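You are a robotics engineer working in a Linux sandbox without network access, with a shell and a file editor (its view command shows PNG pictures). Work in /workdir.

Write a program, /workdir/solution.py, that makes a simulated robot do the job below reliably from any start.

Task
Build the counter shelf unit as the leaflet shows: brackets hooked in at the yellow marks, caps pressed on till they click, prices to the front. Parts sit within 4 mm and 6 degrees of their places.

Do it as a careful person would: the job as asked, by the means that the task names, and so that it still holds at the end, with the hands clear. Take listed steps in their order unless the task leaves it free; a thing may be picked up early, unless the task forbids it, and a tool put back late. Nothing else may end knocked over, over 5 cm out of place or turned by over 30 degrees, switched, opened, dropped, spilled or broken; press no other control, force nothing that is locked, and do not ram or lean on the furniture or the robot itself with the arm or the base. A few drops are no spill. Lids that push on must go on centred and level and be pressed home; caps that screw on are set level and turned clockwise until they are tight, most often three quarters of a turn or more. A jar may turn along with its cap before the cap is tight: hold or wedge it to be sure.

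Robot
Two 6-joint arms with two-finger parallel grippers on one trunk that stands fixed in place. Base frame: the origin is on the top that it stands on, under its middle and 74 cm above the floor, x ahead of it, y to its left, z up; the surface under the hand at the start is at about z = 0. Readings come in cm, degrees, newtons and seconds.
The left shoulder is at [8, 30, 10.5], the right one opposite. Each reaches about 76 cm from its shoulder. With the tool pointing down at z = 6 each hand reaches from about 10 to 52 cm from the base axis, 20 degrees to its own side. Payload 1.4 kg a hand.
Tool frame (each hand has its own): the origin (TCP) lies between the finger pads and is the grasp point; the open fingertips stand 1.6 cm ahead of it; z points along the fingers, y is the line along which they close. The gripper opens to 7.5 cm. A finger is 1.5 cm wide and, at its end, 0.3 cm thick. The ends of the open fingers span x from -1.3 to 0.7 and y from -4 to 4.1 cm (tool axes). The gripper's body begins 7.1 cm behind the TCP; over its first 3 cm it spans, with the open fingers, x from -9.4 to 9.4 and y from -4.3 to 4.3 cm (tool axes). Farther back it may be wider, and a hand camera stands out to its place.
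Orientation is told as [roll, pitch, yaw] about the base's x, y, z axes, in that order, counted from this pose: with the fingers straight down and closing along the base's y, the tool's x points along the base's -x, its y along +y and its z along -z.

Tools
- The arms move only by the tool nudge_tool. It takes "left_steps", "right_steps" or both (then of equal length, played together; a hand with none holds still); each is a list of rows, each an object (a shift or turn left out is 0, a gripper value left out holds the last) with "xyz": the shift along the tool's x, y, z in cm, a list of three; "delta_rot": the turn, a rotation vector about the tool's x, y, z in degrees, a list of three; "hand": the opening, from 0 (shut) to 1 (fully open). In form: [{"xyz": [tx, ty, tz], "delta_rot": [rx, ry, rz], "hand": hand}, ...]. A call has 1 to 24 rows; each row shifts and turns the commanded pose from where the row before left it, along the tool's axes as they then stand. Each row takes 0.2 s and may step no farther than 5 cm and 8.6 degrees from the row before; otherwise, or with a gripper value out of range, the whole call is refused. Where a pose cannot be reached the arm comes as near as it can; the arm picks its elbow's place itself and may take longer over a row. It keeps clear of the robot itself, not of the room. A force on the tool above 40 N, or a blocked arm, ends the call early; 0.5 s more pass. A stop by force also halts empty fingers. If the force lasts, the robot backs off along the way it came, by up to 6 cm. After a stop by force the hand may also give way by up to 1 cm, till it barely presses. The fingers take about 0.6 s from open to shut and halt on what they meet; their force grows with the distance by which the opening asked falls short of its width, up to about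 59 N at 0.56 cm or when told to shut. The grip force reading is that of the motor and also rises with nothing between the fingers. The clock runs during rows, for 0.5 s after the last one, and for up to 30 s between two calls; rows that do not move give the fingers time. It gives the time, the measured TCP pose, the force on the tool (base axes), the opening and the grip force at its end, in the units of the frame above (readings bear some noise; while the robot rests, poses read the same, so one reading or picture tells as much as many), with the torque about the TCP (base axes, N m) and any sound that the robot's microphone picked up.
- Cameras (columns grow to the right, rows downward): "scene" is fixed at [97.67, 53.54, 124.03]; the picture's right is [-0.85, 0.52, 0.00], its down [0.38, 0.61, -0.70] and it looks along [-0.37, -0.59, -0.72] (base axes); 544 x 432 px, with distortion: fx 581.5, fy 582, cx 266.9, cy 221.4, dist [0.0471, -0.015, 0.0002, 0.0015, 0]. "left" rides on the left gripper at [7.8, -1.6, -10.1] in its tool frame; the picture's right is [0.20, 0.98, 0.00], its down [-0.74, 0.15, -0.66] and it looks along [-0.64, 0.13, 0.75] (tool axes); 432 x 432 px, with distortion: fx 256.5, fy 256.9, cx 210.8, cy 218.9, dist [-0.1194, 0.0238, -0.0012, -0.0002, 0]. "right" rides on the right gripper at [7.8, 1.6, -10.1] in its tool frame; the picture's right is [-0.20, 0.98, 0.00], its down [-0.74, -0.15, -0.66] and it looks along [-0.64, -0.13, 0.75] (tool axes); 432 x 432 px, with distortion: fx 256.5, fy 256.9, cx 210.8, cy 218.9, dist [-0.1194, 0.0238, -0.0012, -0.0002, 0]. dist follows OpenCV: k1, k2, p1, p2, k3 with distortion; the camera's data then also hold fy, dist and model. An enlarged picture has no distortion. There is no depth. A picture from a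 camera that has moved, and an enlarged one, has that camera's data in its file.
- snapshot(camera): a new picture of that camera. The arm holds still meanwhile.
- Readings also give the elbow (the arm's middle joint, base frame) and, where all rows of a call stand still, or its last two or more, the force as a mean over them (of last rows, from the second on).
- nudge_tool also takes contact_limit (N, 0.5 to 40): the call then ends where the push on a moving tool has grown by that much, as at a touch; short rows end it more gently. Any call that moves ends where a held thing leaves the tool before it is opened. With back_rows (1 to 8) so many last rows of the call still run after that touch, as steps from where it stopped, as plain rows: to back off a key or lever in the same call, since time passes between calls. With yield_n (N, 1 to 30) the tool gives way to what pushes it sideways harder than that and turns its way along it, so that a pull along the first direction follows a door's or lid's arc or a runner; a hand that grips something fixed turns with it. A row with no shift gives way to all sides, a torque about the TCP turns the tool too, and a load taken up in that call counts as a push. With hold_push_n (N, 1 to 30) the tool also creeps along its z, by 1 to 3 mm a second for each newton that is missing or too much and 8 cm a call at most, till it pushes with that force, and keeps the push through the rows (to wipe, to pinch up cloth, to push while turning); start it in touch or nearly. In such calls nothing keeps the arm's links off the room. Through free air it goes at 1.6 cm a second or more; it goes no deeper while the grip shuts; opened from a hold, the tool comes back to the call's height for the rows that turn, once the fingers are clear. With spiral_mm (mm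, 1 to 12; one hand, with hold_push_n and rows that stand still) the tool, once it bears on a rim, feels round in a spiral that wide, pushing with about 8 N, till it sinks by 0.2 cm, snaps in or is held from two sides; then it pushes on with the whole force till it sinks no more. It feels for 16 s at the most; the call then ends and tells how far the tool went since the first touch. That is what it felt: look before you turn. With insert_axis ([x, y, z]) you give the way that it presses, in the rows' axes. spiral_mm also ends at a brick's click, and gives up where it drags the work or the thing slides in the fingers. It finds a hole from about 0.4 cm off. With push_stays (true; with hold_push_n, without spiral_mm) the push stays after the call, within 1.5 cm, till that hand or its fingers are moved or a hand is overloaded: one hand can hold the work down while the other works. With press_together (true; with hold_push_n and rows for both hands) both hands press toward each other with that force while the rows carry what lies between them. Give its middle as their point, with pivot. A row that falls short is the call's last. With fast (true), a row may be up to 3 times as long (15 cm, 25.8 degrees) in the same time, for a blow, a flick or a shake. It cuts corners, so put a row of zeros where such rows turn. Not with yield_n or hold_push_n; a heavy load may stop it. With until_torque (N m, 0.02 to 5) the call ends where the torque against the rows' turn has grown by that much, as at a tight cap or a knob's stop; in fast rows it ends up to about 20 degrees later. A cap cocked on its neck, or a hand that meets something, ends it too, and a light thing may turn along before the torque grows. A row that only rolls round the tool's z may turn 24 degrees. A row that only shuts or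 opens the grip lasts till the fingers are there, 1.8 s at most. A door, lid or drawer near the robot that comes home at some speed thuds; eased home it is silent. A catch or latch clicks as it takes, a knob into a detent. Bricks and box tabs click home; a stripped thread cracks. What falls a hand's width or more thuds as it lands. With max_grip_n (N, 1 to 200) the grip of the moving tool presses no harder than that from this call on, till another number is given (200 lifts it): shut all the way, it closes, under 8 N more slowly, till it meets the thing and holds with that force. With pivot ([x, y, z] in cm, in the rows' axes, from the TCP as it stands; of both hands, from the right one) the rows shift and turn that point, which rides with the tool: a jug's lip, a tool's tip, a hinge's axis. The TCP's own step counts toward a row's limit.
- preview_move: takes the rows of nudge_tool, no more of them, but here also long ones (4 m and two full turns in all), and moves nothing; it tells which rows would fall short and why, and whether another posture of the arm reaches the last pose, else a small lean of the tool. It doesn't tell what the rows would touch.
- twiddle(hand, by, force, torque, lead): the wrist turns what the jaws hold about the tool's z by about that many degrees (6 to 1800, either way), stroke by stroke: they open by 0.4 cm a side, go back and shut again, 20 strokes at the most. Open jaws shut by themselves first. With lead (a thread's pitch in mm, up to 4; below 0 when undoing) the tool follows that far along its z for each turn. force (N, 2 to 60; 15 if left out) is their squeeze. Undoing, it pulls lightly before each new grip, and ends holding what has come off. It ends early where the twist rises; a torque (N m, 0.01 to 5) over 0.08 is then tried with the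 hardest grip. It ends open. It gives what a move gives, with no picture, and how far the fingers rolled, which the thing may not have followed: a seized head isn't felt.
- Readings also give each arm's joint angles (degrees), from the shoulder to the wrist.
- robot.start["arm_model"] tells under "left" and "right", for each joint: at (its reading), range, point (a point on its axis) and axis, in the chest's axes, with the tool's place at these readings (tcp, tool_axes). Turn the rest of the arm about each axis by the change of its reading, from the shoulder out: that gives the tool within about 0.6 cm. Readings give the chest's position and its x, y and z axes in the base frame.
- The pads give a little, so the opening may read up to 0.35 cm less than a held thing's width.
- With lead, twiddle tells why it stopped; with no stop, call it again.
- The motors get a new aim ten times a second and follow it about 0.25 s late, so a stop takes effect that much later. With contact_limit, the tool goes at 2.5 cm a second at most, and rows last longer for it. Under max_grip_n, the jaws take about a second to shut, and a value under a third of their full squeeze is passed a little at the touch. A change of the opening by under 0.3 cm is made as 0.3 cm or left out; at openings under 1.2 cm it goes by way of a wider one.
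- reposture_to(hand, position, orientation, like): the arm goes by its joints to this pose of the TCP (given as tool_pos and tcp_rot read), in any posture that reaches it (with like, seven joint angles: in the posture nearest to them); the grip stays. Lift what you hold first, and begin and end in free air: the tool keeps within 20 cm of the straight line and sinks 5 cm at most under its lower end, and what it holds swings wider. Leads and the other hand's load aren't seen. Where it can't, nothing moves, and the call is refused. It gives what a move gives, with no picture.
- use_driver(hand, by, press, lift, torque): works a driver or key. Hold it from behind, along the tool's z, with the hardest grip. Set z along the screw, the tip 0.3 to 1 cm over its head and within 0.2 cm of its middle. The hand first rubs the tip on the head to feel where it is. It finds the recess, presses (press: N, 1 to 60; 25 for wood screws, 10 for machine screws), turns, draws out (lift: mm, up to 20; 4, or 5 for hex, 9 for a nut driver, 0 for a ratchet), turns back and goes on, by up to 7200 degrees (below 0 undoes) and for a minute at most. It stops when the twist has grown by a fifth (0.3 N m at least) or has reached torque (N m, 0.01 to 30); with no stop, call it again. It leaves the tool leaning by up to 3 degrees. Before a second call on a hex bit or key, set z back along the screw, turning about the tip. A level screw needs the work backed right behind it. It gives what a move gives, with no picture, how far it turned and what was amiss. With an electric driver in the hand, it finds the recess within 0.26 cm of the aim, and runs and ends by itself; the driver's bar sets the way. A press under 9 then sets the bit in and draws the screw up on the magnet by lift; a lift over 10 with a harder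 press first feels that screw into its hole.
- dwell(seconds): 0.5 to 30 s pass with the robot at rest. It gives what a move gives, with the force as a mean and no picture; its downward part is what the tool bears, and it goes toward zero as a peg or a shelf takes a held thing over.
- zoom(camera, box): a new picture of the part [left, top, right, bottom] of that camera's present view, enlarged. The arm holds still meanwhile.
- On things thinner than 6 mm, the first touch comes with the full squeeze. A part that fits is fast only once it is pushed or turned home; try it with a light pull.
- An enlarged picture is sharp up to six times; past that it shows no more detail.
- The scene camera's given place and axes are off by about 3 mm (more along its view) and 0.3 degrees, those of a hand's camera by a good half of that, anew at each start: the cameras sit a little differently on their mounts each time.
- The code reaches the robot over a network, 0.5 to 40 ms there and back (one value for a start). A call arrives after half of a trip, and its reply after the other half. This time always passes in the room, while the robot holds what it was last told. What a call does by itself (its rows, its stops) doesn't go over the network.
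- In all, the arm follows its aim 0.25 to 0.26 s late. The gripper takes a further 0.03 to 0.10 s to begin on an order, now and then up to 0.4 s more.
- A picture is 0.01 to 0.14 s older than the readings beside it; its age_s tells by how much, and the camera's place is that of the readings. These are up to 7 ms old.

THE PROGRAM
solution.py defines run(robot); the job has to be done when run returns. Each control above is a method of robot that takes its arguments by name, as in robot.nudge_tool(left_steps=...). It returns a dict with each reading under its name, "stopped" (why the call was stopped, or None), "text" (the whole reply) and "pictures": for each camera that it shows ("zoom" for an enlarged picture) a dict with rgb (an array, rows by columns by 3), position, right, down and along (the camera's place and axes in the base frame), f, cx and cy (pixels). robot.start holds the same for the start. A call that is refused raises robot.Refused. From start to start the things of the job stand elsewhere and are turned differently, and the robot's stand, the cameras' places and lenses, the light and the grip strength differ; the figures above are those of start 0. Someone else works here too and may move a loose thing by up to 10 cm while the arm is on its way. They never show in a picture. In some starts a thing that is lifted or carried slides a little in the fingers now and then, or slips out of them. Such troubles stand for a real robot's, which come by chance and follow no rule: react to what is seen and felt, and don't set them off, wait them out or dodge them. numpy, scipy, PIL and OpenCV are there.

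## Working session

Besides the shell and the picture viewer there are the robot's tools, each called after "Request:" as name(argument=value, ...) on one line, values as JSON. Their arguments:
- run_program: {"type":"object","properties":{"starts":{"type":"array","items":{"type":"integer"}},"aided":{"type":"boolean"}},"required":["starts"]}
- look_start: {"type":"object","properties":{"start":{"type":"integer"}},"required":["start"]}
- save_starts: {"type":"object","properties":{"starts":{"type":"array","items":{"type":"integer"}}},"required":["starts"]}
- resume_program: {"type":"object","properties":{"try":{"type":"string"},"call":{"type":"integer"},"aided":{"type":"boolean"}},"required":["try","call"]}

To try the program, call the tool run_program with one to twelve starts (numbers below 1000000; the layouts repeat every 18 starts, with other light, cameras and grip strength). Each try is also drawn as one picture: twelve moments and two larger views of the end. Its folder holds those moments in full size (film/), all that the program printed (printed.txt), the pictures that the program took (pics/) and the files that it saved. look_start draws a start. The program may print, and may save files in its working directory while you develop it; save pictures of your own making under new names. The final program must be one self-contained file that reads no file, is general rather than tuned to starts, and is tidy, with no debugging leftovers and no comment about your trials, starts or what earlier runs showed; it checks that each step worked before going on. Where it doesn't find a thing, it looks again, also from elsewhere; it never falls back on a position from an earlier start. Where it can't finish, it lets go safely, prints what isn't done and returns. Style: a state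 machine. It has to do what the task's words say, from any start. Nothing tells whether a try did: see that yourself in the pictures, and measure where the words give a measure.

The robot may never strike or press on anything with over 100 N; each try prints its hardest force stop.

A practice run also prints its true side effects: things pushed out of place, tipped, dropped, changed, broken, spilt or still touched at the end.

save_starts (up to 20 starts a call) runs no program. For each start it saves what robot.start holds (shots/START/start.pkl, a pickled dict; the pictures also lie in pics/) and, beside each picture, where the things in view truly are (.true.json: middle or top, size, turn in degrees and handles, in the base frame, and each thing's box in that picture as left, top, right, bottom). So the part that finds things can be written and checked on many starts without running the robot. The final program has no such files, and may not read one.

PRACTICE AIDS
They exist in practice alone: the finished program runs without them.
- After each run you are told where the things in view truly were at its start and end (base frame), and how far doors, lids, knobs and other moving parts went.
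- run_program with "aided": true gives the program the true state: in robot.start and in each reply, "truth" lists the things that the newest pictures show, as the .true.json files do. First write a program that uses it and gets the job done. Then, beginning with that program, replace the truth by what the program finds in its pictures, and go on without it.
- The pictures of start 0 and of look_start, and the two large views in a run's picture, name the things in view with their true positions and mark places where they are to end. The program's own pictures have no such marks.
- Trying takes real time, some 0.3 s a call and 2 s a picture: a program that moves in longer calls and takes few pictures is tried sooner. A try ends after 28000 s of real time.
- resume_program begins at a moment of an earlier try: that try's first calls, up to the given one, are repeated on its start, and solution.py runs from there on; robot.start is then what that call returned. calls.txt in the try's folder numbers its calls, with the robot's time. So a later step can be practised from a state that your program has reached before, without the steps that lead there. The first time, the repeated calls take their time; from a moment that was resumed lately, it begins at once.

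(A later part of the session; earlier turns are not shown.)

Request:
run_program(starts=[149,150,151,152,153,154,155,156,157,158,159,160], aided=true)

```text
start 149: the program ran to its end; ended at 1910 s after 1312 calls; force stops 0; side effects: none; picture: runs/064_start149/film.png
truly, at the start (base frame, cm): shelf unit base middle [22.8, -41.5, 2.6], turned 90.0 degrees; slotted upright middle [32.9, -6.6, 13.9], turned 90.0 degrees; slotted upright middle [22.9, -6.5, 13.9], turned 90.0 degrees; back panel middle [30.8, -23.6, 3.9], turned 180.0 degrees; back panel middle [30.8, -20.3, 3.9], turned 180.0 degrees; back panel middle [30.8, -17.0, 3.9], turned 180.0 degrees; shelf bracket middle [41.2, -52.7, 3.5], turned 87.0 degrees; shelf bracket middle [41.4, -48.6, 3.5], turned 87.0 degrees; small shelf middle [31.5, -76.7, 2.3], turned 180.0 degrees; price rail middle [30.8, -13.7, 1.7], turned 180.0 degrees; shelf bracket middle [41.6, -44.4, 3.5], turned 87.0 degrees; shelf bracket middle [41.9, -40.2, 3.5], turned 87.0 degrees; small shelf middle [31.5, -64.3, 2.3], turned -180.0 degrees; price rail middle [30.8, -10.5, 1.7], turned 180.0 degrees; post cap middle [44.8, -35.7, 1.3], turned -141.0 degrees; post cap middle [40.4, -30.0, 1.3], turned 87.0 degrees
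truly, at the end (base frame, cm): shelf unit base middle [13.6, 0.1, 2.6], turned 88.0 degrees; slotted upright middle [7.9, 11.3, 14.1], turned 88.0 degrees; slotted upright middle [7.1, -10.7, 14.1], turned 88.0 degrees; back panel middle [6.8, 0.4, 22.6], turned -92.0 degrees; back panel middle [6.7, 0.4, 15.6], turned -92.0 degrees; back panel middle [6.7, 0.3, 8.6], turned -92.0 degrees; shelf bracket middle [14.3, 11.1, 20.5], turned 88.0 degrees; shelf bracket middle [14.2, 11.1, 8.5], turned 88.0 degrees; small shelf middle [14.2, -0.1, 11.6], turned 88.0 degrees; price rail middle [19.2, -0.4, 12.9], turned 87.0 degrees; shelf bracket middle [13.5, -10.9, 20.5], turned 88.0 degrees; shelf bracket middle [13.4, -10.9, 8.5], turned 88.0 degrees; small shelf middle [14.2, -0.1, 23.6], turned 88.0 degrees; price rail middle [19.2, -0.5, 24.9], turned 88.0 degrees; post cap middle [8.1, 11.3, 27.4], turned 41.0 degrees; post cap middle [7.2, -10.7, 27.4], turned 121.0 degrees

start 150: the program ran to its end; ended at 1628 s after 1172 calls; force stops 0; side effects: none; picture: runs/064_start150/film.png
truly, at the start (base frame, cm): shelf unit base middle [23.8, -36.1, 2.6], turned 91.0 degrees; slotted upright middle [33.5, -1.8, 13.9], turned 90.0 degrees; slotted upright middle [23.5, -1.8, 13.9], turned 90.0 degrees; back panel middle [31.5, -18.9, 3.9], turned 180.0 degrees; back panel middle [31.5, -15.6, 3.9], turned 180.0 degrees; back panel middle [31.5, -12.3, 3.9], turned 180.0 degrees; shelf bracket middle [40.9, -48.2, 3.5], turned 90.0 degrees; shelf bracket middle [40.9, -44.0, 3.5], turned 90.0 degrees; small shelf middle [31.6, -73.0, 2.3], turned 173.0 degrees; price rail middle [31.5, -9.0, 1.7], turned -180.0 degrees; shelf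 bracket middle [40.9, -39.8, 3.5], turned 90.0 degrees; shelf bracket middle [40.9, -35.6, 3.5], turned 90.0 degrees; small shelf middle [31.5, -59.3, 2.3], turned -180.0 degrees; price rail middle [31.5, -5.8, 1.7], turned -180.0 degrees; post cap middle [37.5, -31.6, 1.3], turned -19.0 degrees; post cap middle [38.9, -25.5, 1.3], turned 90.0 degrees
truly, at the end (base frame, cm): shelf unit base middle [14.3, -0.8, 2.6], turned 90.0 degrees; slotted upright middle [8.2, -11.8, 14.1], turned 90.0 degrees; slotted upright middle [8.3, 10.2, 14.1], turned 90.0 degrees; back panel middle [7.5, -0.8, 22.6], turned -90.0 degrees; back panel middle [7.4, -0.8, 15.6], turned -90.0 degrees; back panel middle [7.4, -0.8, 8.6], turned -90.0 degrees; shelf bracket middle [14.7, 10.2, 20.5], turned 90.0 degrees; shelf bracket middle [14.7, -11.9, 20.5], turned 90.0 degrees; small shelf middle [14.9, -0.7, 11.6], turned 90.0 degrees; price rail middle [19.9, -0.6, 12.9], turned 90.0 degrees; shelf bracket middle [14.5, -11.8, 8.5], turned 90.0 degrees; shelf bracket middle [14.6, 10.2, 8.5], turned 90.0 degrees; small shelf middle [15.0, -0.9, 23.6], turned 89.0 degrees; price rail middle [19.9, -0.9, 24.9], turned 90.0 degrees; post cap middle [8.4, 10.2, 27.4], turned -63.0 degrees; post cap middle [8.4, -11.8, 27.4], turned 118.0 degrees

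start 151: the program ran to its end; ended at 1687 s after 1215 calls; force stops 0; side effects: none; picture: runs/064_start151/film.png
truly, at the start (base frame, cm): shelf unit base middle [27.8, -31.5, 2.6], turned 90.0 degrees; slotted upright middle [36.1, 3.4, 13.9], turned 92.0 degrees; slotted upright middle [26.1, 3.1, 13.9], turned 92.0 degrees; back panel middle [34.5, -13.8, 3.9], turned -178.0 degrees; back panel middle [34.5, -10.5, 3.9], turned -178.0 degrees; back panel middle [34.4, -7.2, 3.9], turned -178.0 degrees; shelf bracket middle [45.0, -43.2, 3.5], turned 87.0 degrees; shelf bracket middle [45.2, -39.0, 3.5], turned 87.0 degrees; small shelf middle [36.5, -66.7, 2.3], turned 180.0 degrees; price rail middle [34.3, -3.9, 1.7], turned -178.0 degrees; shelf bracket middle [45.4, -34.8, 3.5], turned 87.0 degrees; shelf bracket middle [45.6, -30.6, 3.5], turned 87.0 degrees; small shelf middle [36.5, -54.3, 2.3], turned -180.0 degrees; price rail middle [34.2, -0.7, 1.7], turned -178.0 degrees; post cap middle [47.8, -25.1, 1.3], turned 87.0 degrees; post cap middle [44.0, -20.4, 1.3], turned 87.0 degrees
truly, at the end (base frame, cm): shelf unit base middle [15.6, -1.0, 2.6], turned 90.0 degrees; slotted upright middle [9.6, -12.0, 14.1], turned 90.0 degrees; slotted upright middle [9.4, 9.9, 14.1], turned 90.0 degrees; back panel middle [8.8, -1.0, 22.6], turned -90.0 degrees; back panel middle [8.7, -1.0, 15.6], turned -90.0 degrees; back panel middle [8.7, -1.0, 8.6], turned -90.0 degrees; shelf bracket middle [15.9, -12.0, 8.5], turned 90.0 degrees; shelf bracket middle [16.0, -11.8, 20.5], turned 92.0 degrees; small shelf middle [16.3, -0.9, 23.6], turned 90.0 degrees; price rail middle [21.2, -1.1, 12.9], turned 90.0 degrees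; shelf bracket middle [15.9, 10.0, 20.5], turned 90.0 degrees; shelf bracket middle [15.8, 10.0, 8.5], turned 90.0 degrees; small shelf middle [16.2, -1.1, 11.6], turned 91.0 degrees; price rail middle [21.3, -0.9, 24.9], turned 90.0 degrees; post cap middle [9.6, 9.9, 27.4], turned -117.0 degrees; post cap middle [9.7, -12.0, 27.4], turned 118.0 degrees

start 152: the program ran to its end; ended at 1746 s after 1206 calls; force stops 0; side effects: none; picture: runs/064_start152/film.png
truly, at the start (base frame, cm): shelf unit base middle [22.8, -36.5, 2.6], turned 90.0 degrees; slotted upright middle [31.5, -2.4, 13.9], turned 89.0 degrees; slotted upright middle [21.5, -2.1, 13.9], turned 89.0 degrees; back panel middle [29.1, -19.4, 3.9], turned 179.0 degrees; back panel middle [29.1, -16.1, 3.9], turned 179.0 degrees; back panel middle [29.2, -12.8, 3.9], turned 179.0 degrees; shelf bracket middle [40.9, -48.2, 3.5], turned 90.0 degrees; shelf bracket middle [40.9, -44.0, 3.5], turned 90.0 degrees; small shelf middle [31.3, -71.7, 2.3], turned 180.0 degrees; price rail middle [29.3, -9.5, 1.7], turned 179.0 degrees; shelf bracket middle [40.9, -39.8, 3.5], turned 90.0 degrees; shelf bracket middle [40.9, -35.6, 3.5], turned 90.0 degrees; small shelf middle [31.4, -59.3, 2.3], turned 180.0 degrees; price rail middle [29.4, -6.3, 1.7], turned 179.0 degrees; post cap middle [34.4, -31.1, 1.3], turned -73.0 degrees; post cap middle [38.9, -25.5, 1.3], turned 90.0 degrees
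truly, at the end (base frame, cm): shelf unit base middle [14.1, -0.1, 2.6], turned 86.0 degrees; slotted upright middle [7.3, -10.7, 14.1], turned 86.0 degrees; slotted upright middle [8.7, 11.3, 14.1], turned 86.0 degrees; back panel middle [7.3, 0.4, 22.6], turned -94.0 degrees; back panel middle [7.2, 0.4, 15.6], turned -94.0 degrees; back panel middle [7.1, 0.4, 8.6], turned -94.0 degrees; shelf bracket middle [15.0, 10.8, 8.5], turned 86.0 degrees; shelf bracket middle [13.7, -11.1, 20.5], turned 86.0 degrees; small shelf middle [14.4, -0.2, 11.6], turned 86.0 degrees; price rail middle [19.5, -0.6, 12.9], turned 86.0 degrees; shelf bracket middle [15.1, 10.9, 20.5], turned 86.0 degrees; shelf bracket middle [13.6, -11.1, 8.5], turned 86.0 degrees; small shelf middle [14.8, -0.2, 23.6], turned 86.0 degrees; price rail middle [19.8, -0.5, 24.9], turned 86.0 degrees; post cap middle [7.4, -10.7, 27.4], turned 73.0 degrees; post cap middle [8.8, 11.2, 27.4], turned 112.0 degrees

start 153: the program ran to its end; ended at 1677 s after 1176 calls; force stops 0; side effects: none; picture: runs/064_start153/film.png
truly, at the start (base frame, cm): shelf unit base middle [27.8, -21.5, 2.6], turned 90.0 degrees; slotted upright middle [38.5, 13.2, 13.9], turned 90.0 degrees; slotted upright middle [28.5, 13.2, 13.9], turned 90.0 degrees; back panel middle [36.5, -3.9, 3.9], turned 180.0 degrees; back panel middle [36.5, -0.6, 3.9], turned 180.0 degrees; back panel middle [36.5, 2.7, 3.9], turned 180.0 degrees; shelf bracket middle [45.9, -33.2, 3.5], turned 90.0 degrees; shelf bracket middle [45.9, -29.0, 3.5], turned 90.0 degrees; small shelf middle [36.5, -56.7, 2.3], turned 180.0 degrees; price rail middle [36.5, 6.0, 1.7], turned -180.0 degrees; shelf bracket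 middle [45.9, -24.8, 3.5], turned 90.0 degrees; shelf bracket middle [45.9, -20.6, 3.5], turned 90.0 degrees; small shelf middle [36.5, -44.3, 2.3], turned -180.0 degrees; price rail middle [36.5, 9.2, 1.7], turned -180.0 degrees; post cap middle [41.4, -15.5, 1.3], turned -101.0 degrees; post cap middle [43.9, -10.5, 1.3], turned 90.0 degrees
truly, at the end (base frame, cm): shelf unit base middle [18.0, -0.4, 2.6], turned 88.0 degrees; slotted upright middle [11.5, -11.1, 14.1], turned 88.0 degrees; slotted upright middle [12.3, 10.9, 14.1], turned 88.0 degrees; back panel middle [11.2, -0.1, 22.6], turned 88.0 degrees; back panel middle [11.1, -0.1, 15.6], turned -92.0 degrees; back panel middle [11.0, -0.1, 8.6], turned -92.0 degrees; shelf bracket middle [18.7, 10.7, 20.5], turned 89.0 degrees; shelf bracket middle [17.9, -11.4, 20.5], turned 88.0 degrees; small shelf middle [18.6, -0.3, 23.6], turned 88.0 degrees; price rail middle [23.5, -0.4, 12.9], turned 88.0 degrees; shelf bracket middle [18.6, 10.9, 8.5], turned 90.0 degrees; shelf bracket middle [17.8, -11.4, 8.5], turned 88.0 degrees; small shelf middle [18.6, -0.2, 11.6], turned 88.0 degrees; price rail middle [23.6, -0.6, 24.9], turned 88.0 degrees; post cap middle [11.6, -11.1, 27.4], turned -85.0 degrees; post cap middle [12.4, 10.9, 27.4], turned -126.0 degrees

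start 154: the program ran to its end; ended at 1797 s after 1255 calls; force stops 0; side effects: none; picture: runs/064_start154/film.png
truly, at the start (base frame, cm): shelf unit base middle [27.4, -31.0, 2.6], turned 92.0 degrees; slotted upright middle [38.5, 3.2, 13.9], turned 90.0 degrees; slotted upright middle [28.5, 3.2, 13.9], turned 90.0 degrees; back panel middle [36.5, -13.9, 3.9], turned 180.0 degrees; back panel middle [36.5, -10.6, 3.9], turned 180.0 degrees; back panel middle [36.5, -7.3, 3.9], turned 180.0 degrees; shelf bracket middle [45.9, -43.2, 3.5], turned 90.0 degrees; shelf bracket middle [45.9, -39.0, 3.5], turned 90.0 degrees; small shelf middle [36.5, -66.7, 2.3], turned 180.0 degrees; price rail middle [36.5, -4.0, 1.7], turned -180.0 degrees; shelf bracket middle [45.9, -34.8, 3.5], turned 90.0 degrees; shelf bracket middle [45.9, -30.6, 3.5], turned 90.0 degrees; small shelf middle [36.5, -54.3, 2.3], turned -180.0 degrees; price rail middle [36.5, -0.8, 1.7], turned -180.0 degrees; post cap middle [46.9, -26.2, 1.3], turned 56.0 degrees; post cap middle [43.9, -20.5, 1.3], turned 90.0 degrees
truly, at the end (base frame, cm): shelf unit base middle [18.0, -1.7, 2.6], turned 90.0 degrees; slotted upright middle [11.9, -12.6, 14.1], turned 90.0 degrees; slotted upright middle [12.0, 9.3, 14.1], turned 90.0 degrees; back panel middle [11.2, -1.7, 22.6], turned -90.0 degrees; back panel middle [11.2, -1.7, 15.6], turned -90.0 degrees; back panel middle [11.1, -1.6, 8.6], turned -90.0 degrees; shelf bracket middle [18.4, 9.3, 20.5], turned 90.0 degrees; shelf bracket middle [18.3, 9.3, 8.5], turned 90.0 degrees; small shelf middle [18.6, -1.6, 23.6], turned 90.0 degrees; price rail middle [23.5, -1.7, 12.9], turned 90.0 degrees;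 shelf bracket middle [18.3, -12.6, 20.5], turned 90.0 degrees; shelf bracket middle [18.2, -12.7, 8.5], turned 90.0 degrees; small shelf middle [18.5, -1.6, 11.6], turned 90.0 degrees; price rail middle [23.6, -1.7, 24.9], turned 90.0 degrees; post cap middle [12.0, -12.6, 27.4], turned -124.0 degrees; post cap middle [12.1, 9.3, 27.4], turned 123.0 degrees

start 155: the program ran to its end; ended at 1989 s after 1377 calls; force stops 0; side effects: none; picture: runs/064_start155/film.png
truly, at the start (base frame, cm): shelf unit base middle [27.8, -26.5, 2.6], turned 90.0 degrees; slotted upright middle [38.5, 8.2, 13.9], turned 90.0 degrees; slotted upright middle [28.5, 8.2, 13.9], turned 90.0 degrees; back panel middle [36.5, -8.9, 3.9], turned 180.0 degrees; back panel middle [36.5, -5.6, 3.9], turned 180.0 degrees; back panel middle [36.5, -2.3, 3.9], turned 180.0 degrees; shelf bracket middle [45.9, -38.2, 3.5], turned 90.0 degrees; shelf bracket middle [45.9, -34.0, 3.5], turned 90.0 degrees; small shelf middle [36.5, -61.7, 2.3], turned 180.0 degrees; price rail middle [36.5, 1.0, 1.7], turned -180.0 degrees; shelf bracket middle [45.9, -29.8, 3.5], turned 90.0 degrees; shelf bracket middle [45.9, -25.6, 3.5], turned 90.0 degrees; small shelf middle [36.5, -49.3, 2.3], turned -180.0 degrees; price rail middle [36.5, 4.2, 1.7], turned -180.0 degrees; post cap middle [48.6, -19.3, 1.3], turned 77.0 degrees; post cap middle [43.9, -15.5, 1.3], turned 90.0 degrees
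truly, at the end (base frame, cm): shelf unit base middle [17.8, -1.6, 2.6], turned 89.0 degrees; slotted upright middle [11.5, -12.5, 14.1], turned 89.0 degrees; slotted upright middle [11.9, 9.5, 14.1], turned 89.0 degrees; back panel middle [11.1, -1.6, 22.6], turned -91.0 degrees; back panel middle [11.0, -1.5, 15.6], turned -91.0 degrees; back panel middle [10.9, -1.5, 8.6], turned -91.0 degrees; shelf bracket middle [18.3, 9.3, 20.5], turned 89.0 degrees; shelf bracket middle [18.0, -12.6, 20.5], turned 89.0 degrees; small shelf middle [18.5, -1.7, 23.6], turned 89.0 degrees; price rail middle [23.5, -1.7, 12.9], turned 89.0 degrees; shelf bracket middle [18.2, 9.4, 8.5], turned 89.0 degrees; shelf bracket middle [17.8, -12.6, 8.5], turned 89.0 degrees; small shelf middle [18.4, -1.5, 11.6], turned 89.0 degrees; price rail middle [23.5, -1.7, 24.9], turned 89.0 degrees; post cap middle [12.1, 9.5, 27.4], turned -118.0 degrees; post cap middle [11.7, -12.5, 27.4], turned 73.0 degrees

start 156: the program ran to its end; ended at 317 s after 202 calls; force stops 0; side effects: none; picture: runs/064_start156/film.png
truly, at the start (base frame, cm): shelf unit base middle [22.8, -36.5, 2.6], turned 90.0 degrees; slotted upright middle [33.5, -1.8, 13.9], turned 90.0 degrees; slotted upright middle [23.5, -1.8, 13.9], turned 90.0 degrees; back panel middle [31.5, -18.9, 3.9], turned 180.0 degrees; back panel middle [31.5, -15.6, 3.9], turned 180.0 degrees; back panel middle [31.5, -12.3, 3.9], turned 180.0 degrees; shelf bracket middle [40.9, -48.2, 3.5], turned 90.0 degrees; shelf bracket middle [40.9, -44.0, 3.5], turned 90.0 degrees; small shelf middle [31.5, -71.7, 2.3], turned 180.0 degrees; price rail middle [31.5, -9.0, 1.7], turned -180.0 degrees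; shelf bracket middle [40.9, -39.8, 3.5], turned 90.0 degrees; shelf bracket middle [40.9, -35.6, 3.5], turned 90.0 degrees; small shelf middle [31.5, -59.3, 2.3], turned -180.0 degrees; price rail middle [31.5, -5.8, 1.7], turned -180.0 degrees; post cap middle [42.9, -30.0, 1.3], turned 90.0 degrees; post cap middle [38.9, -25.5, 1.3], turned 90.0 degrees
truly, at the end (base frame, cm): shelf unit base middle [22.8, -36.5, 2.6], turned 90.0 degrees; slotted upright middle [48.0, -0.8, 13.9], turned 96.0 degrees; slotted upright middle [38.0, -1.8, 13.9], turned 96.0 degrees; back panel middle [47.6, -18.1, 3.9], turned -174.0 degrees; back panel middle [47.3, -14.8, 3.9], turned -174.0 degrees; back panel middle [47.0, -11.5, 3.9], turned -174.0 degrees; shelf bracket middle [40.9, -48.2, 3.5], turned 90.0 degrees; shelf bracket middle [40.9, -44.0, 3.5], turned 90.0 degrees; small shelf middle [31.5, -71.7, 2.3], turned 180.0 degrees; price rail middle [46.7, -8.2, 1.7], turned -174.0 degrees; shelf bracket middle [40.9, -39.8, 3.5], turned 90.0 degrees; shelf bracket middle [40.9, -35.6, 3.5], turned 90.0 degrees; small shelf middle [31.5, -59.3, 2.3], turned -180.0 degrees; price rail middle [46.4, -5.0, 1.7], turned -174.0 degrees; post cap middle [42.9, -30.0, 1.3], turned 90.0 degrees; bracket holder middle [40.9, -36.5, 2.5], turned 90.0 degrees

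start 157: the program ran to its end; ended at 1640 s after 1149 calls; force stops 0; side effects: none; picture: runs/064_start157/film.png
truly, at the start (base frame, cm): shelf unit base middle [27.8, -36.5, 2.6], turned 90.0 degrees; slotted upright middle [38.3, -2.2, 13.9], turned 90.0 degrees; slotted upright middle [28.3, -2.2, 13.9], turned 90.0 degrees; back panel middle [36.4, -19.3, 3.9], turned -180.0 degrees; back panel middle [36.4, -16.0, 3.9], turned -180.0 degrees; back panel middle [36.4, -12.7, 3.9], turned -180.0 degrees; shelf bracket middle [45.9, -48.2, 3.5], turned 90.0 degrees; shelf bracket middle [45.9, -44.0, 3.5], turned 90.0 degrees; small shelf middle [36.5, -71.7, 2.3], turned 180.0 degrees; price rail middle [36.3, -9.4, 1.7], turned -180.0 degrees; shelf bracket middle [45.9, -39.8, 3.5], turned 90.0 degrees; shelf bracket middle [45.9, -35.6, 3.5], turned 90.0 degrees; small shelf middle [36.5, -59.3, 2.3], turned -180.0 degrees; price rail middle [36.3, -6.2, 1.7], turned -180.0 degrees; post cap middle [48.3, -30.8, 1.3], turned 168.0 degrees; post cap middle [43.9, -25.5, 1.3], turned 90.0 degrees
truly, at the end (base frame, cm): shelf unit base middle [17.9, -0.2, 2.6], turned 90.0 degrees; slotted upright middle [11.8, -11.2, 14.1], turned 90.0 degrees; slotted upright middle [11.8, 10.8, 14.1], turned 90.0 degrees; back panel middle [11.1, -0.2, 22.6], turned -90.0 degrees; back panel middle [11.0, -0.2, 15.6], turned -90.0 degrees; back panel middle [10.9, -0.3, 8.6], turned -90.0 degrees; shelf bracket middle [18.2, 10.8, 20.5], turned 90.0 degrees; shelf bracket middle [18.3, -11.2, 20.5], turned 90.0 degrees; small shelf middle [18.6, -0.2, 23.6], turned 90.0 degrees; price rail middle [23.5, -0.3, 12.9], turned 90.0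 degrees; shelf bracket middle [18.1, 10.8, 8.5], turned 90.0 degrees; shelf bracket middle [18.1, -11.2, 8.5], turned 90.0 degrees; small shelf middle [18.5, -0.3, 11.6], turned 90.0 degrees; price rail middle [23.6, -0.1, 24.9], turned 90.0 degrees; post cap middle [12.0, -11.2, 27.4], turned -24.0 degrees; yellow t-shirt middle [34.2, 35.6, 3.2], its own corners (two of the hem, then the upper outer ends) [[42.1, 36.0, 0.1], [34.9, 35.2, 0.1], [29.3, 45.4, 0.1], [39.7, 27.9, 0.1]], the middle of its top edge [25.8, 37.9, 0.5], 20% lying open

start 158: the program ran to its end; ended at 1586 s after 1141 calls; force stops 0; side effects: none; picture: runs/064_start158/film.png
truly, at the start (base frame, cm): shelf unit base middle [27.8, -21.5, 2.6], turned 90.0 degrees; slotted upright middle [38.5, 13.2, 13.9], turned 90.0 degrees; slotted upright middle [28.5, 13.2, 13.9], turned 90.0 degrees; back panel middle [36.5, -3.9, 3.9], turned 180.0 degrees; back panel middle [36.5, -0.6, 3.9], turned 180.0 degrees; back panel middle [36.5, 2.7, 3.9], turned 180.0 degrees; shelf bracket middle [45.9, -33.2, 3.5], turned 90.0 degrees; shelf bracket middle [45.9, -29.0, 3.5], turned 90.0 degrees; small shelf middle [36.5, -56.7, 2.3], turned 180.0 degrees; price rail middle [36.5, 6.0, 1.7], turned -180.0 degrees; shelf bracket middle [45.9, -24.8, 3.5], turned 90.0 degrees; shelf bracket middle [45.9, -20.6, 3.5], turned 90.0 degrees; small shelf middle [36.5, -44.3, 2.3], turned -180.0 degrees; price rail middle [36.5, 9.2, 1.7], turned -180.0 degrees; post cap middle [47.9, -15.0, 1.3], turned 90.0 degrees; post cap middle [43.5, -12.2, 1.3], turned -95.0 degrees
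truly, at the end (base frame, cm): shelf unit base middle [18.2, -0.9, 2.6], turned 90.0 degrees; slotted upright middle [12.1, -11.8, 14.1], turned 90.0 degrees; slotted upright middle [12.2, 10.2, 14.1], turned 90.0 degrees; back panel middle [11.3, -0.8, 8.6], turned 89.0 degrees; back panel middle [11.4, -0.8, 15.6], turned 90.0 degrees; back panel middle [11.5, -0.8, 22.6], turned 90.0 degrees; shelf bracket middle [18.5, 10.1, 8.5], turned 89.0 degrees; shelf bracket middle [18.5, -11.8, 20.5], turned 90.0 degrees; small shelf middle [18.9, -0.9, 23.6], turned 89.0 degrees; price rail middle [23.8, -0.8, 12.9], turned 90.0 degrees; shelf bracket middle [18.7, 10.2, 20.5], turned 90.0 degrees; shelf bracket middle [18.4, -11.7, 8.5], turned 90.0 degrees; small shelf middle [18.8, -0.8, 11.6], turned 90.0 degrees; price rail middle [23.8, -1.0, 24.9], turned 89.0 degrees; post cap middle [12.4, 10.2, 27.4], turned 4.0 degrees; post cap middle [12.2, -11.8, 27.4], turned -82.0 degrees

start 159: the program ran to its end; ended at 1639 s after 1173 calls; force stops 0; side effects: none; picture: runs/064_start159/film.png
truly, at the start (base frame, cm): shelf unit base middle [27.8, -26.5, 2.6], turned 90.0 degrees; slotted upright middle [38.5, 8.2, 13.9], turned 90.0 degrees; slotted upright middle [28.5, 8.2, 13.9], turned 90.0 degrees; back panel middle [36.5, -8.9, 3.9], turned 180.0 degrees; back panel middle [36.5, -5.6, 3.9], turned 180.0 degrees; back panel middle [36.5, -2.3, 3.9], turned 180.0 degrees; shelf bracket middle [45.9, -38.2, 3.5], turned 90.0 degrees; shelf bracket middle [45.9, -34.0, 3.5], turned 90.0 degrees; small shelf middle [36.5, -61.7, 2.3], turned 180.0 degrees; price rail middle [36.5, 1.0, 1.7], turned -180.0 degrees; shelf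 bracket middle [45.9, -29.8, 3.5], turned 90.0 degrees; shelf bracket middle [45.9, -25.6, 3.5], turned 90.0 degrees; small shelf middle [36.5, -49.3, 2.3], turned -180.0 degrees; price rail middle [36.5, 4.2, 1.7], turned -180.0 degrees; post cap middle [43.9, -21.1, 1.3], turned 61.0 degrees; post cap middle [43.9, -15.5, 1.3], turned 90.0 degrees
truly, at the end (base frame, cm): shelf unit base middle [18.1, -0.7, 2.6], turned 90.0 degrees; slotted upright middle [12.1, -11.7, 14.1], turned 90.0 degrees; slotted upright middle [12.0, 10.3, 14.1], turned 90.0 degrees; back panel middle [11.4, -0.8, 22.6], turned -90.0 degrees; back panel middle [11.3, -0.8, 15.6], turned -90.0 degrees; back panel middle [11.1, -0.7, 8.6], turned -90.0 degrees; shelf bracket middle [18.4, 10.3, 20.5], turned 90.0 degrees; shelf bracket middle [18.5, -11.7, 20.5], turned 90.0 degrees; small shelf middle [18.9, -0.8, 23.6], turned 90.0 degrees; price rail middle [23.6, -0.8, 12.9], turned 90.0 degrees; shelf bracket middle [18.3, 10.3, 8.5], turned 90.0 degrees; shelf bracket middle [18.4, -11.7, 8.5], turned 90.0 degrees; small shelf middle [18.6, -0.7, 11.6], turned 90.0 degrees; price rail middle [23.8, -0.8, 24.9], turned 90.0 degrees; post cap middle [12.1, 10.3, 27.4], turned -130.0 degrees; post cap middle [12.2, -11.7, 27.4], turned 23.0 degrees

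start 160: the program ran to its end; ended at 1592 s after 1131 calls; force stops 0; side effects: none; picture: runs/064_start160/film.png
truly, at the start (base frame, cm): shelf unit base middle [26.5, -31.3, 2.6], turned 89.0 degrees; slotted upright middle [38.5, 3.2, 13.9], turned 90.0 degrees; slotted upright middle [28.5, 3.2, 13.9], turned 90.0 degrees; back panel middle [36.5, -13.9, 3.9], turned 180.0 degrees; back panel middle [36.5, -10.6, 3.9], turned 180.0 degrees; back panel middle [36.5, -7.3, 3.9], turned 180.0 degrees; shelf bracket middle [45.2, -43.3, 3.5], turned 91.0 degrees; shelf bracket middle [45.1, -39.1, 3.5], turned 91.0 degrees; small shelf middle [36.5, -66.7, 2.3], turned 180.0 degrees; price rail middle [36.5, -4.0, 1.7], turned -180.0 degrees; shelf bracket middle [45.1, -34.9, 3.5], turned 91.0 degrees; shelf bracket middle [45.0, -30.7, 3.5], turned 91.0 degrees; small shelf middle [36.5, -54.3, 2.3], turned -180.0 degrees; price rail middle [36.5, -0.8, 1.7], turned -180.0 degrees; post cap middle [46.9, -25.1, 1.3], turned 91.0 degrees; post cap middle [42.8, -20.6, 1.3], turned 91.0 degrees
truly, at the end (base frame, cm): shelf unit base middle [18.4, -1.1, 2.6], turned 88.0 degrees; slotted upright middle [12.0, -12.0, 14.1], turned 88.0 degrees; slotted upright middle [12.6, 10.0, 14.1], turned 88.0 degrees; back panel middle [11.6, -1.0, 22.6], turned -92.0 degrees; back panel middle [11.5, -0.9, 15.6], turned -92.0 degrees; back panel middle [11.4, -0.9, 8.6], turned -92.0 degrees; shelf bracket middle [19.0, 9.8, 20.5], turned 89.0 degrees; shelf bracket middle [18.4, -12.1, 20.5], turned 88.0 degrees; small shelf middle [19.0, -1.2, 23.6], turned 89.0 degrees; price rail middle [23.9, -1.3, 12.9], turned 89.0 degrees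; shelf bracket middle [18.9, 9.8, 8.5], turned 89.0 degrees; shelf bracket middle [18.3, -12.2, 8.5], turned 89.0 degrees; small shelf middle [18.9, -1.1, 11.6], turned 89.0 degrees; price rail middle [23.9, -1.3, 24.9], turned 89.0 degrees; post cap middle [12.7, 10.0, 27.4], turned -96.0 degrees; post cap middle [12.1, -12.0, 27.4], turned -135.0 degrees
```

```bash
cd /workdir; ./tr 064 14 170; cat src/75_site.py
```

```text
## 064_start149
139 upright 1:   ! 165 None "left hand out of reach, approached as far as the arm can: row 3 (row 3: the arm would meet the robots body; short by 1.8 cm and 4.0 degrees)"
139 upright 1: move_base: the left arm stopped: out of reach
166 upright 1:   search 173 scene base 97 99 (22.6 -2.3 -1.6)
405 panel 1:   search 409 scene board 96 97 76 (31.7 -70.6 90.1)
1310  t1905: END  
## 064_start150
33 upright 1: Truth 73 shelf 2 in board off by  0.3  1.3 -0.  at 31.6, -73.0, 2.3 tilt 0
33 upright 1: Truth 73 cap 2 in None off by -0.5 -0.5 -1.  at 37.5, -31.6, 1.3 tilt 0
398 panel 3:   search 406 scene board 93 79 70 57 49 48 56 (31.6 -65.5 90.0)
468 cap 1:   search 476 scene board 93 78 69 47 61 47 68 (31.6 -65.5 90.0)
538 cap 2: offer: the cap 2 has shifted in the hand
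559 cap 2:   search 568 scene board 89 46 78 59 65 40 39 35 (31.6 -65.5 90.1)
559 cap 2:   search 570 scene cap 2 94 83 (37.9 -31.5 147.5)
615 bracket 1:   search 623 scene board 85 79 48 56 59 49 45 (31.6 -65.5 90.1)
705 bracket 2:   search 713 scene board 82 78 70 58 60 38 57 (31.7 -65.4 90.1)
1170  t1621: END  
## 064_start151
93 upright 1:   ! 112 stopped in row 8 (left hand): the arm was blocked; the commanded pose is now the measured one 
93 upright 1: move_base: the left arm stopped: stopped in row 8 (left hand): the arm was blocked; the commanded pose is now the measured one
113 upright 1:   search 121 scene base 95 98 (24.1 -24.8 0.5)
121 upright 1:   ! 143 None "left hand out of reach, approached as far as the arm can: row 3 (row 3: the arm would meet the robots body; short by 0.3 cm and 1.0 degrees)"
121 upright 1: move_base: the left arm stopped: out of reach
144 upright 1:   search 151 scene base 99 97 (22.0 -1.0 -0.4)
212 upright 1: Truth 214 upright 1 in left off by  0.1 -0.   3.  at 47.8, 4.6, 16.2 tilt 0
214 upright 1: Truth 221 upright 1 in left off by  0.1 -0.2  1.8 at 9.3, -11.8, 18.9 tilt 3
214 upright 1: Truth 225 upright 1 in left off by  0.1 -0.2  1.1 at 9.5, -12.0, 17.4 tilt 0
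267 upright 1: enter: the upright 1 does not go in
280 upright 1: Truth 282 shelf 2 in board off by -0.1  1.4 -0.1 at 36.5, -66.7, 2.3 tilt 0
280 upright 1: Truth 282 shelf 1 in board off by -0.2  1.5 -0.  at 36.5, -54.3, 2.3 tilt 0
326 upright 2:   search 330 scene board 92 99 80 (36.7 -60.7 90.1)
388 panel 1:   search 391 scene cap 1 97 98 (44.1 -20.4 -180.0)
## 064_start152
342 panel 1:   search 346 scene board 93 98 82 (31.7 -65.6 90.0)
416 panel 2:   search 419 scene cap 1 95 98 (38.9 -25.6 4.2)
1098 rail 2: pick: the left fingers do not get to the rail 2
1114 rail 2:   search 1121 scene rack 92 99 (47.3 -9.6 2.4)
1114 rail 2: Find 1125 rail 2 True 99 47.2 -5.3  1.7 tilt 1
1204  t1741: END  the rack is not back in its place
## 064_start153
95 upright 1:   ! 115 None "left hand out of reach, approached as far as the arm can: row 3 (row 3: the arm would meet the robots body; short by 1.5 cm and 3.0 degrees)"
95 upright 1: move_base: the left arm stopped: out of reach
116 upright 1:   search 123 scene base 97 98 (22.7 -1.8 -0.8)
978 shelf 2: pick: no hand can take the shelf 2
979 shelf 2: Find 988 shelf 2 True 93  36.3 -56.7   1.9 tilt 1
988 shelf 2: pick: no hand can take the shelf 2
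989 shelf 2: Find 996 shelf 2 True 95  36.5 -56.8   2.1 tilt 1
1036 shelf 2: hand_over: something holds the left arm back
1174  t1671: END  
## 064_start154
94 upright 1:   ! 105 stopped in row 6 (left hand): the arm was blocked; the commanded pose is now the measured one 
94 upright 1: move_base: the left arm stopped: stopped in row 6 (left hand): the arm was blocked; the commanded pose is now the measured one
106 upright 1:   search 114 scene base 98 98 (26.9 -31.1 3.0)
114 upright 1:   ! 141 None "left hand out of reach, approached as far as the arm can: row 4 (row 4: the arm would meet the robots body; short by 1.2 cm and 3.0 degrees)"
114 upright 1: move_base: the left arm stopped: out of reach
142 upright 1:   search 149 scene base 97 93 (21.8 -1.5 -0.2)
707 bracket 1: enter: the bracket 1 does not go in
1253  t1791: END  
## 064_start155
95 upright 1:   ! 123 None "left hand out of reach, approached as far as the arm can: row 3 (row 3: the arm would meet the robots body; short by 0.6 cm and 1.0 degrees)"
95 upright 1: move_base: the left arm stopped: out of reach
124 upright 1:   search 131 scene base 94 98 (21.8 -1.3 -1.1)
384 panel 2: offer: the panel 2 has shifted in the hand
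499 panel 3: offer: the panel 3 has shifted in the hand
633 cap 2: Truth 641 rail 1 in rack off by -0.   1.7 -0.  at 46.5, 1.4, 1.7 tilt 0
649 cap 2: Truth 651 shelf 2 in board off by -0.9  0.7 -0.1 at 36.5, -61.7, 2.3 tilt 0
649 cap 2: Truth 651 shelf 1 in board off by -0.9  0.7 -0.  at 36.5, -49.3, 2.3 tilt 0
649 cap 2: Truth 651 cap 2 in right off by -0.1  0.8  0.2 at 48.6, -19.2, 4.3 tilt 0
668 cap 2: enter: the cap 2 is not where it was thought to be
676 cap 2: bring: the cap 2 is not where it was thought to be
680 cap 2: Truth 690 rail 2 in rack off by  0.2  1.6 -0.  at 46.2, 4.6, 1.7 tilt 0
852 bracket 2: enter: the bracket 2 does not go in
1255 shelf 2: offer: something holds the left arm back
## 064_start156
93 upright 1:   ! 100 None left hand out of reach, approached as far as the arm can: row 4 (row 4: the arm would meet the other arm; short by 0.9 cm and 1.0 degrees)
93 upright 1: move_base: the left arm stopped: out of reach
101 upright 1:   ! 103 stopped in row 1 (left hand): the arm was blocked (arm near the other arm); the commanded pose is now the measured one left hand out of reach, appr
101 upright 1: recover: the left arm stopped: stopped in row 1 (left hand): the arm was blocked (arm near the other arm); the commanded pose is now the measured one
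104 upright 1:   ! 105 None left hand out of reach, approached as far as the arm can: row 1 (row 1: the arm would meet the other arm; short by 1.7 cm and 1.0 degrees)
104 upright 1: recover: the left arm stopped: out of reach
106 upright 1:   ! 107 None left hand out of reach, approached as far as the arm can: row 1 (row 1: the arm would meet the other arm; short by 1.7 cm and 1.0 degrees)
106 upright 1: recover: the left arm stopped: out of reach
113 upright 1:   ! 120 None left hand out of reach, approached as far as the arm can: row 5 (row 5: the arm would meet the other arm; short by 0.8 cm and 1.0 degrees)
113 upright 1: move_base: the left arm stopped: out of reach
127 upright 1:   ! 139 None left hand out of reach, approached as far as the arm can: row 3 (row 3: the arm would meet the other arm; short by 0.8 cm and 0.0 degrees)
127 upright 1: move_base: the left arm stopped: out of reach
146 upright 1: Truth 154 shelf 2 in board off by -3.5 -2.6 -0.1 at 31.5, -71.7, 2.3 tilt 0
146 upright 1: Truth 154 shelf 1 in board off by -2.6 -2.7 -0.  at 31.5, -59.3, 2.3 tilt 0
## 064_start157
273 panel 1:   search 276 scene cap 1 98 98 (48.3 -30.7 -139.1)
427 panel 3: Truth 435 cap 2 in None off by -0.3 -0.3 -0.7 at 43.9, -25.5, 1.3 tilt 0
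921 shelf 2: pick: the right fingers do not get to the shelf 2
939 shelf 2:   search 947 scene board 88 82 (37.2 -65.8 92.0)
939 shelf 2: Find 951 shelf 2 True 94  37.7 -72.1   2.3 tilt 0
987 shelf 2: Truth 989 shelf 2 in left off by -0.   1.2  1.  at 43.9, 13.9, 24.7 tilt 91
1104  t1577: return_rack: the right fingers do not get to the rack
1147  t1634: END  
## 064_start158
1139  t1580: END  
## 064_start159
99 upright 1:   ! 110 None "right hand out of reach, approached as far as the arm can: row 4 (row 4: the arm would meet the robots body; short by 0.7 cm and 1.0 degrees)"
99 upright 1: move_base: the right arm stopped: out of reach
111 upright 1:   search 118 scene base 96 98 (26.7 -26.3 3.0)
501 cap 1: Truth 507 cap 1 in None off by -4.3  2.6 -0.  at 48.3, -18.1, 1.3 tilt 0
501 cap 1: pick: the cap 1 is not where it was thought to be
507 cap 1:   search 513 scene cap 1 97 98 (48.3 -18.2 -118.6)
507 cap 1: Find 517 cap 1 True 99  48.4 -18.1   1.3 tilt 1
1076 rail 2: pick: the left fingers do not get to the rail 2
1090 rail 2: Find 1099 rail 2 True 99 46.5  5.   1.7 tilt 2
1171  t1633: END  
## 064_start160
91 upright 1:   ! 116 None "left hand out of reach, approached as far as the arm can: row 3 (row 3: the arm would meet the robots body; short by 0.7 cm and 2.0 degrees)"
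91 upright 1: move_base: the left arm stopped: out of reach
117 upright 1:   search 124 scene base 98 98 (22.3 -1.3 -0.3)
497 cap 1: Truth 505 cap 1 in None off by  0.4  2.9 -0.  at 42.5, -23.6, 1.3 tilt 0
497 cap 1: pick: the cap 1 is not where it was thought to be
505 cap 1:   search 510 scene cap 1 97 98 (42.5 -23.6 147.5)
505 cap 1: Find 514 cap 1 True 99  42.6 -23.6   1.3 tilt 2
1129  t1586: END  


# ---------------------------------------------------------------- where to build

SITE = at(22)  # midway between the arms


def ground_gap(poses, shape, T):
    """The gap on the table between the base, in each of these poses, and a shape in the pose T."""
    own, other = box(*zip(SHAPES['base'].low[:2], SHAPES['base'].high[:2]), (0,)), carry(T, shape.bounds)
    gaps = []
    for frame in (poses, np.broadcast_to(flat(T), poses.shape)):
        a, b = (inv(frame) @ P @ np.c_[points, np.ones(len(points))].T for P, points in ((poses, own), (np.eye(4), other)))
        gaps.append(np.maximum(a.min(-1) - b.max(-1), b.min(-1) - a.max(-1))[..., :2].max(-1))
    return np.max(gaps, 0)


def cheapest_cells(tolls, start, goal):
    """The cheapest chain of neighbouring cells through a grid of tolls, or None."""
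    steps = box(*[(-1, 0, 1)] * 3).astype(int)
    costs = np.full(tolls.shape, 1e9)
    costs[goal] = 0
    for _ in range(sum(tolls.shape)):
        costs = np.minimum(costs, tolls + grey_erosion(costs, structure=-norm(steps).reshape(3, 3, 3)))
    costs, cells = np.pad(costs, 1, constant_values=1e9), [np.array(start)]
    while tuple(cells[-1]) != goal:
        ahead = costs[tuple((cells[-1] + steps + 1).T)] + norm(steps)
        if ahead.min() > 1e8:
            return None
        cells.append(cells[-1] + steps[ahead.argmin()])
    return cells


def way_to_site(world):
    """How far the rack must give, and the poses by which the base then slides to its site."""
    start, rack = world.pose('base'), world.pose('rack')
    yaws = np.linspace(yaw_of(start), 0, int(abs(yaw_of(start)) / 3) + 2)
    xs, ys = np.arange(19.5, max(start[0, 3] + 5, 25), 0.5), np.linspace(1.2 * start[1, 3], 0, int(abs(start[1, 3]) * 1.6) + 2)
    poses = np.array([[at(x, y) for y in ys] for x in xs]) @ turn(2, yaws)[:, None, None]
    fixed = {name: ground_gap(poses, shape_of(name), world.pose(name)) for name in world.things()
             if not {name, world.parent[name]} & {'base', 'rack', 'wall'}}
    goal = (len(yaws) - 1, np.abs(xs - SITE[0, 3]).argmin(), len(ys) - 1)
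    for (margin, berth), shift in itertools.product(((1.0, 3.3), (0.2, 1)), range(15)):  # the hand needs a berth round the shoulder
        gaps = np.min([ground_gap(poses, SHAPES['rack'], rack @ at(shift))] + [gap - berth * ('mount' in name) for name, gap in fixed.items()], 0)
        needed = np.minimum(margin, np.minimum(norm(poses[..., :2, 3] - start[:2, 3]) - 2, norm(poses[..., :2, 3] - poses[goal][:2, 3])) / 8)
        cells = cheapest_cells(np.where(gaps > needed, 6 / gaps.clip(0.1, 3), 1e9),
                               (0, np.abs(xs - start[0, 3]).argmin(), np.abs(ys - start[1, 3]).argmin()), goal)
        if cells:
            return shift, [poses[tuple(cell)] for cell in cells[:0:-3][::-1]]
    raise Trouble('there is no room to slide the base')
```

```bash
cd /workdir && cut -c1-220 runs/064_start156/log.txt | sed -n 1,90p
```

```text
== 0 survey ['upright 1'] t0 cpu2
  search 6 scene rack 98 (31.3 -9.9 -0.2)
  search 14 scene base 99 45 52 97 43 51 42 55 (22.5 -36.1 -0.1)
  search 16 scene tray 99 95 (35.7 -36.5 -0.2)
  search 19 scene board 98 95 57 (31.3 -65.2 89.8)
  search 21 scene cap 1 97 98 (42.7 -29.9 -16.2)
  search 23 scene cap 2 98 98 (38.8 -25.3 168.0)
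  search 25 scene leaflet 97 98 (10.2 -69.7 4.6)
== 30 calibrate ['upright 1'] t9 cpu29
  cal [-0.06  0.01 -0.04] worst shelf 2 0.13
  cal right [ 0.5  0.5 -0.2 -1.4  2.2  1.6] [ 0.  -1.3 -0.  -0.4  0.2 -0. ]
  cal left [ 0.6  0.3  0.   3.4  3.5 -0.3] [-0.  -1.1  0.   1.7  0.8 -0.3]
== 69 clear_way ['upright 1'] t106 cpu35
  reach right rack [-9.    8.17  3.3   0.    0.   30.  ] [ 70. -17. 145.  30.  23.  44.]
  grip 70 right 0.0 38.6
  see 74 rack 93/96 moved -0.01 -0.01 0.00 -0.02 -0.01 -0.03
  see 76 rack 92/92 moved -0.33 -0.50 0.21 0.03 -0.04 0.01
   gl 77 reach r err -0.05 -0.14 -0.07 | 0.00 0.22 -0.20 F [-0.  0. -0.] 
   gl 88 relax r err -0.06 0.06 -0.00 | 0.07 0.05 0.15 F [ 0. -0. -1.] 
  see 93 rack 91/93 moved 1.07 0.32 5.89 0.07 1.35 0.19
== 93 clear_way ['upright 1'] t141 cpu38
== 93 move_base ['upright 1'] t141 cpu38
  reach left base [ -6.24  11.5    3.7    0.   270.    60.  ] [-79.  31. 103. -17.   7.   5.]
  see 99 base 97/89 moved -0.09 0.05 0.16 0.04 -0.00 0.02
  ! 100 None ['left hand out of reach, approached as far as the arm can: row 4 (row 4: the arm would meet the other arm; short by 0.9 cm and 1.0 degrees)']
move_base: the left arm stopped: out of reach
== 101 recover ['upright 1'] t156 cpu41
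  ! 103 stopped in row 1 (left hand): the arm was blocked (arm near the other arm); the commanded pose is now the measured one ['left hand out of reach, approached as far as the arm can: row 1 (row 1: the arm would meet 
recover: the left arm stopped: stopped in row 1 (left hand): the arm was blocked (arm near the other arm); the commanded pose is now the measured one
== 104 recover ['upright 1'] t158 cpu42
  ! 105 None ['left hand out of reach, approached as far as the arm can: row 1 (row 1: the arm would meet the other arm; short by 1.7 cm and 1.0 degrees)']
recover: the left arm stopped: out of reach
== 106 recover ['upright 1'] t159 cpu42
  ! 107 None ['left hand out of reach, approached as far as the arm can: row 1 (row 1: the arm would meet the other arm; short by 1.7 cm and 1.0 degrees)']
recover: the left arm stopped: out of reach
== 108 recover ['upright 1'] t160 cpu43
== 113 clear_way ['upright 1'] t171 cpu43
== 113 move_base ['upright 1'] t171 cpu43
  reach left base [ -6.24  11.5    3.7    0.   270.    60.  ] [-79.  31. 103. -17.   7.   5.]
  see 119 base 97/89 moved 0.00 -0.01 -0.00 -0.00 -0.01 -0.01
  ! 120 None ['left hand out of reach, approached as far as the arm can: row 5 (row 5: the arm would meet the other arm; short by 0.8 cm and 1.0 degrees)']
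move_base: the left arm stopped: out of reach
== 121 recover ['upright 1'] t187 cpu46
== 127 clear_way ['upright 1'] t200 cpu47
== 127 move_base ['upright 1'] t200 cpu47
  reach left base [ -6.24  11.5    3.7    0.   270.    60.  ] [-79.  31. 103. -17.   7.   5.]
  see 133 base 97/90 moved 0.01 0.00 0.01 0.01 0.01 0.01
  see 135 base 95/86 moved -0.13 -0.18 0.09 0.03 0.02 -0.02
  ! 139 None ['left hand out of reach, approached as far as the arm can: row 3 (row 3: the arm would meet the other arm; short by 0.8 cm and 0.0 degrees)']
move_base: the left arm stopped: out of reach
== 140 recover ['upright 1'] t218 cpu51
== 146 clear_way ['upright 1'] t231 cpu52
== 146 move_base ['upright 1'] t231 cpu52
  reach left base [ -6.24  11.5    3.7    0.   270.    60.  ] [-79.  31. 104. -18.   7.   5.]
  see 152 base 96/90 moved 0.11 0.18 -0.10 -0.03 -0.02 0.02
  see 154 base 96/80 96/84 96/83 96/85 moved -0.19 -0.14 0.56 0.38 0.06 -0.01
Truth 154 shelf 2 in board off by [-3.5 -2.6 -0.1] at [31.5, -71.7, 2.3] tilt 0
Truth 154 shelf 1 in board off by [-2.6 -2.7 -0. ] at [31.5, -59.3, 2.3] tilt 0
  ! 155 None ['left hand out of reach, approached as far as the arm can: row 2 (row 2: the arm would meet the other arm; short by 0.5 cm and 0.0 degrees)']
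move_base: the left arm stopped: out of reach
== 156 recover ['upright 1'] t246 cpu55
  see 163 scene camera 77 moved -0.00 -0.00 -0.00 0.00 0.00 -0.00
  search 164 scene base 77 98 (22.7 -36.4 -0.1)
  search 166 scene board 91 95 (31.5 -65.4 89.9)
== 166 clear_way ['upright 1'] t258 cpu58
== 166 move_base ['upright 1'] t258 cpu58
  reach left base [ -6.24  11.5    3.7    0.   270.    60.  ] [-79.  31. 103. -17.   7.   5.]
  see 172 base 97/90 moved -0.06 0.02 0.08 -0.01 -0.04 0.01
  see 175 base 96/93 moved -0.13 -0.17 0.09 0.03 0.01 -0.02
  ! 176 None ['left hand out of reach, approached as far as the arm can: row 2 (row 2: the arm would meet the other arm; short by 0.5 cm and 0.0 degrees)']
move_base: the left arm stopped: out of reach
== 177 recover ['upright 1'] t278 cpu62
== 183 clear_way ['upright 1'] t291 cpu63
== 183 move_base ['upright 1'] t291 cpu63
  reach left base [ -6.24  11.5    3.7    0.   270.    60.  ] [-79.  31. 104. -18.   7.   5.]
  see 189 base 97/89 moved 0.12 0.10 -0.10 -0.02 -0.01 0.02
  see 191 base 95/96 moved -0.15 0.03 0.11 -0.00 0.02 0.04
  ! 192 None ['left hand out of reach, approached as far as the arm can: row 3 (row 3: the arm would meet the other arm; short by 0.5 cm and 1.0 degrees)']
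move_base: the left arm stopped: out of reach
== 193 recover ['upright 1'] t308 cpu66
  ! 195 None ['left hand out of reach, approached as far as the arm can: row 1 (row 1: the arm would meet the other arm; short by 0.5 cm and 0.0 degrees)']
recover: the left arm stopped: out of reach
== 196 recover ['upright 1'] t310 cpu66
== 196 give_up ['upright 1'] t310 cpu66
  ! 201 stopped in row 1 (left hand): the arm was blocked (arm near the other arm); the commanded pose is now the measured one []
END ['upright 1', 'upright 2', 'panel 1', 'panel 2', 'panel 3', 'cap 1', 'cap 2', 'bracket 1', 'bracket 2', 'shelf 1', 'rail 1', 'bracket 3', 'bracket 4', 'shelf 2', 'rail 2'] []
```

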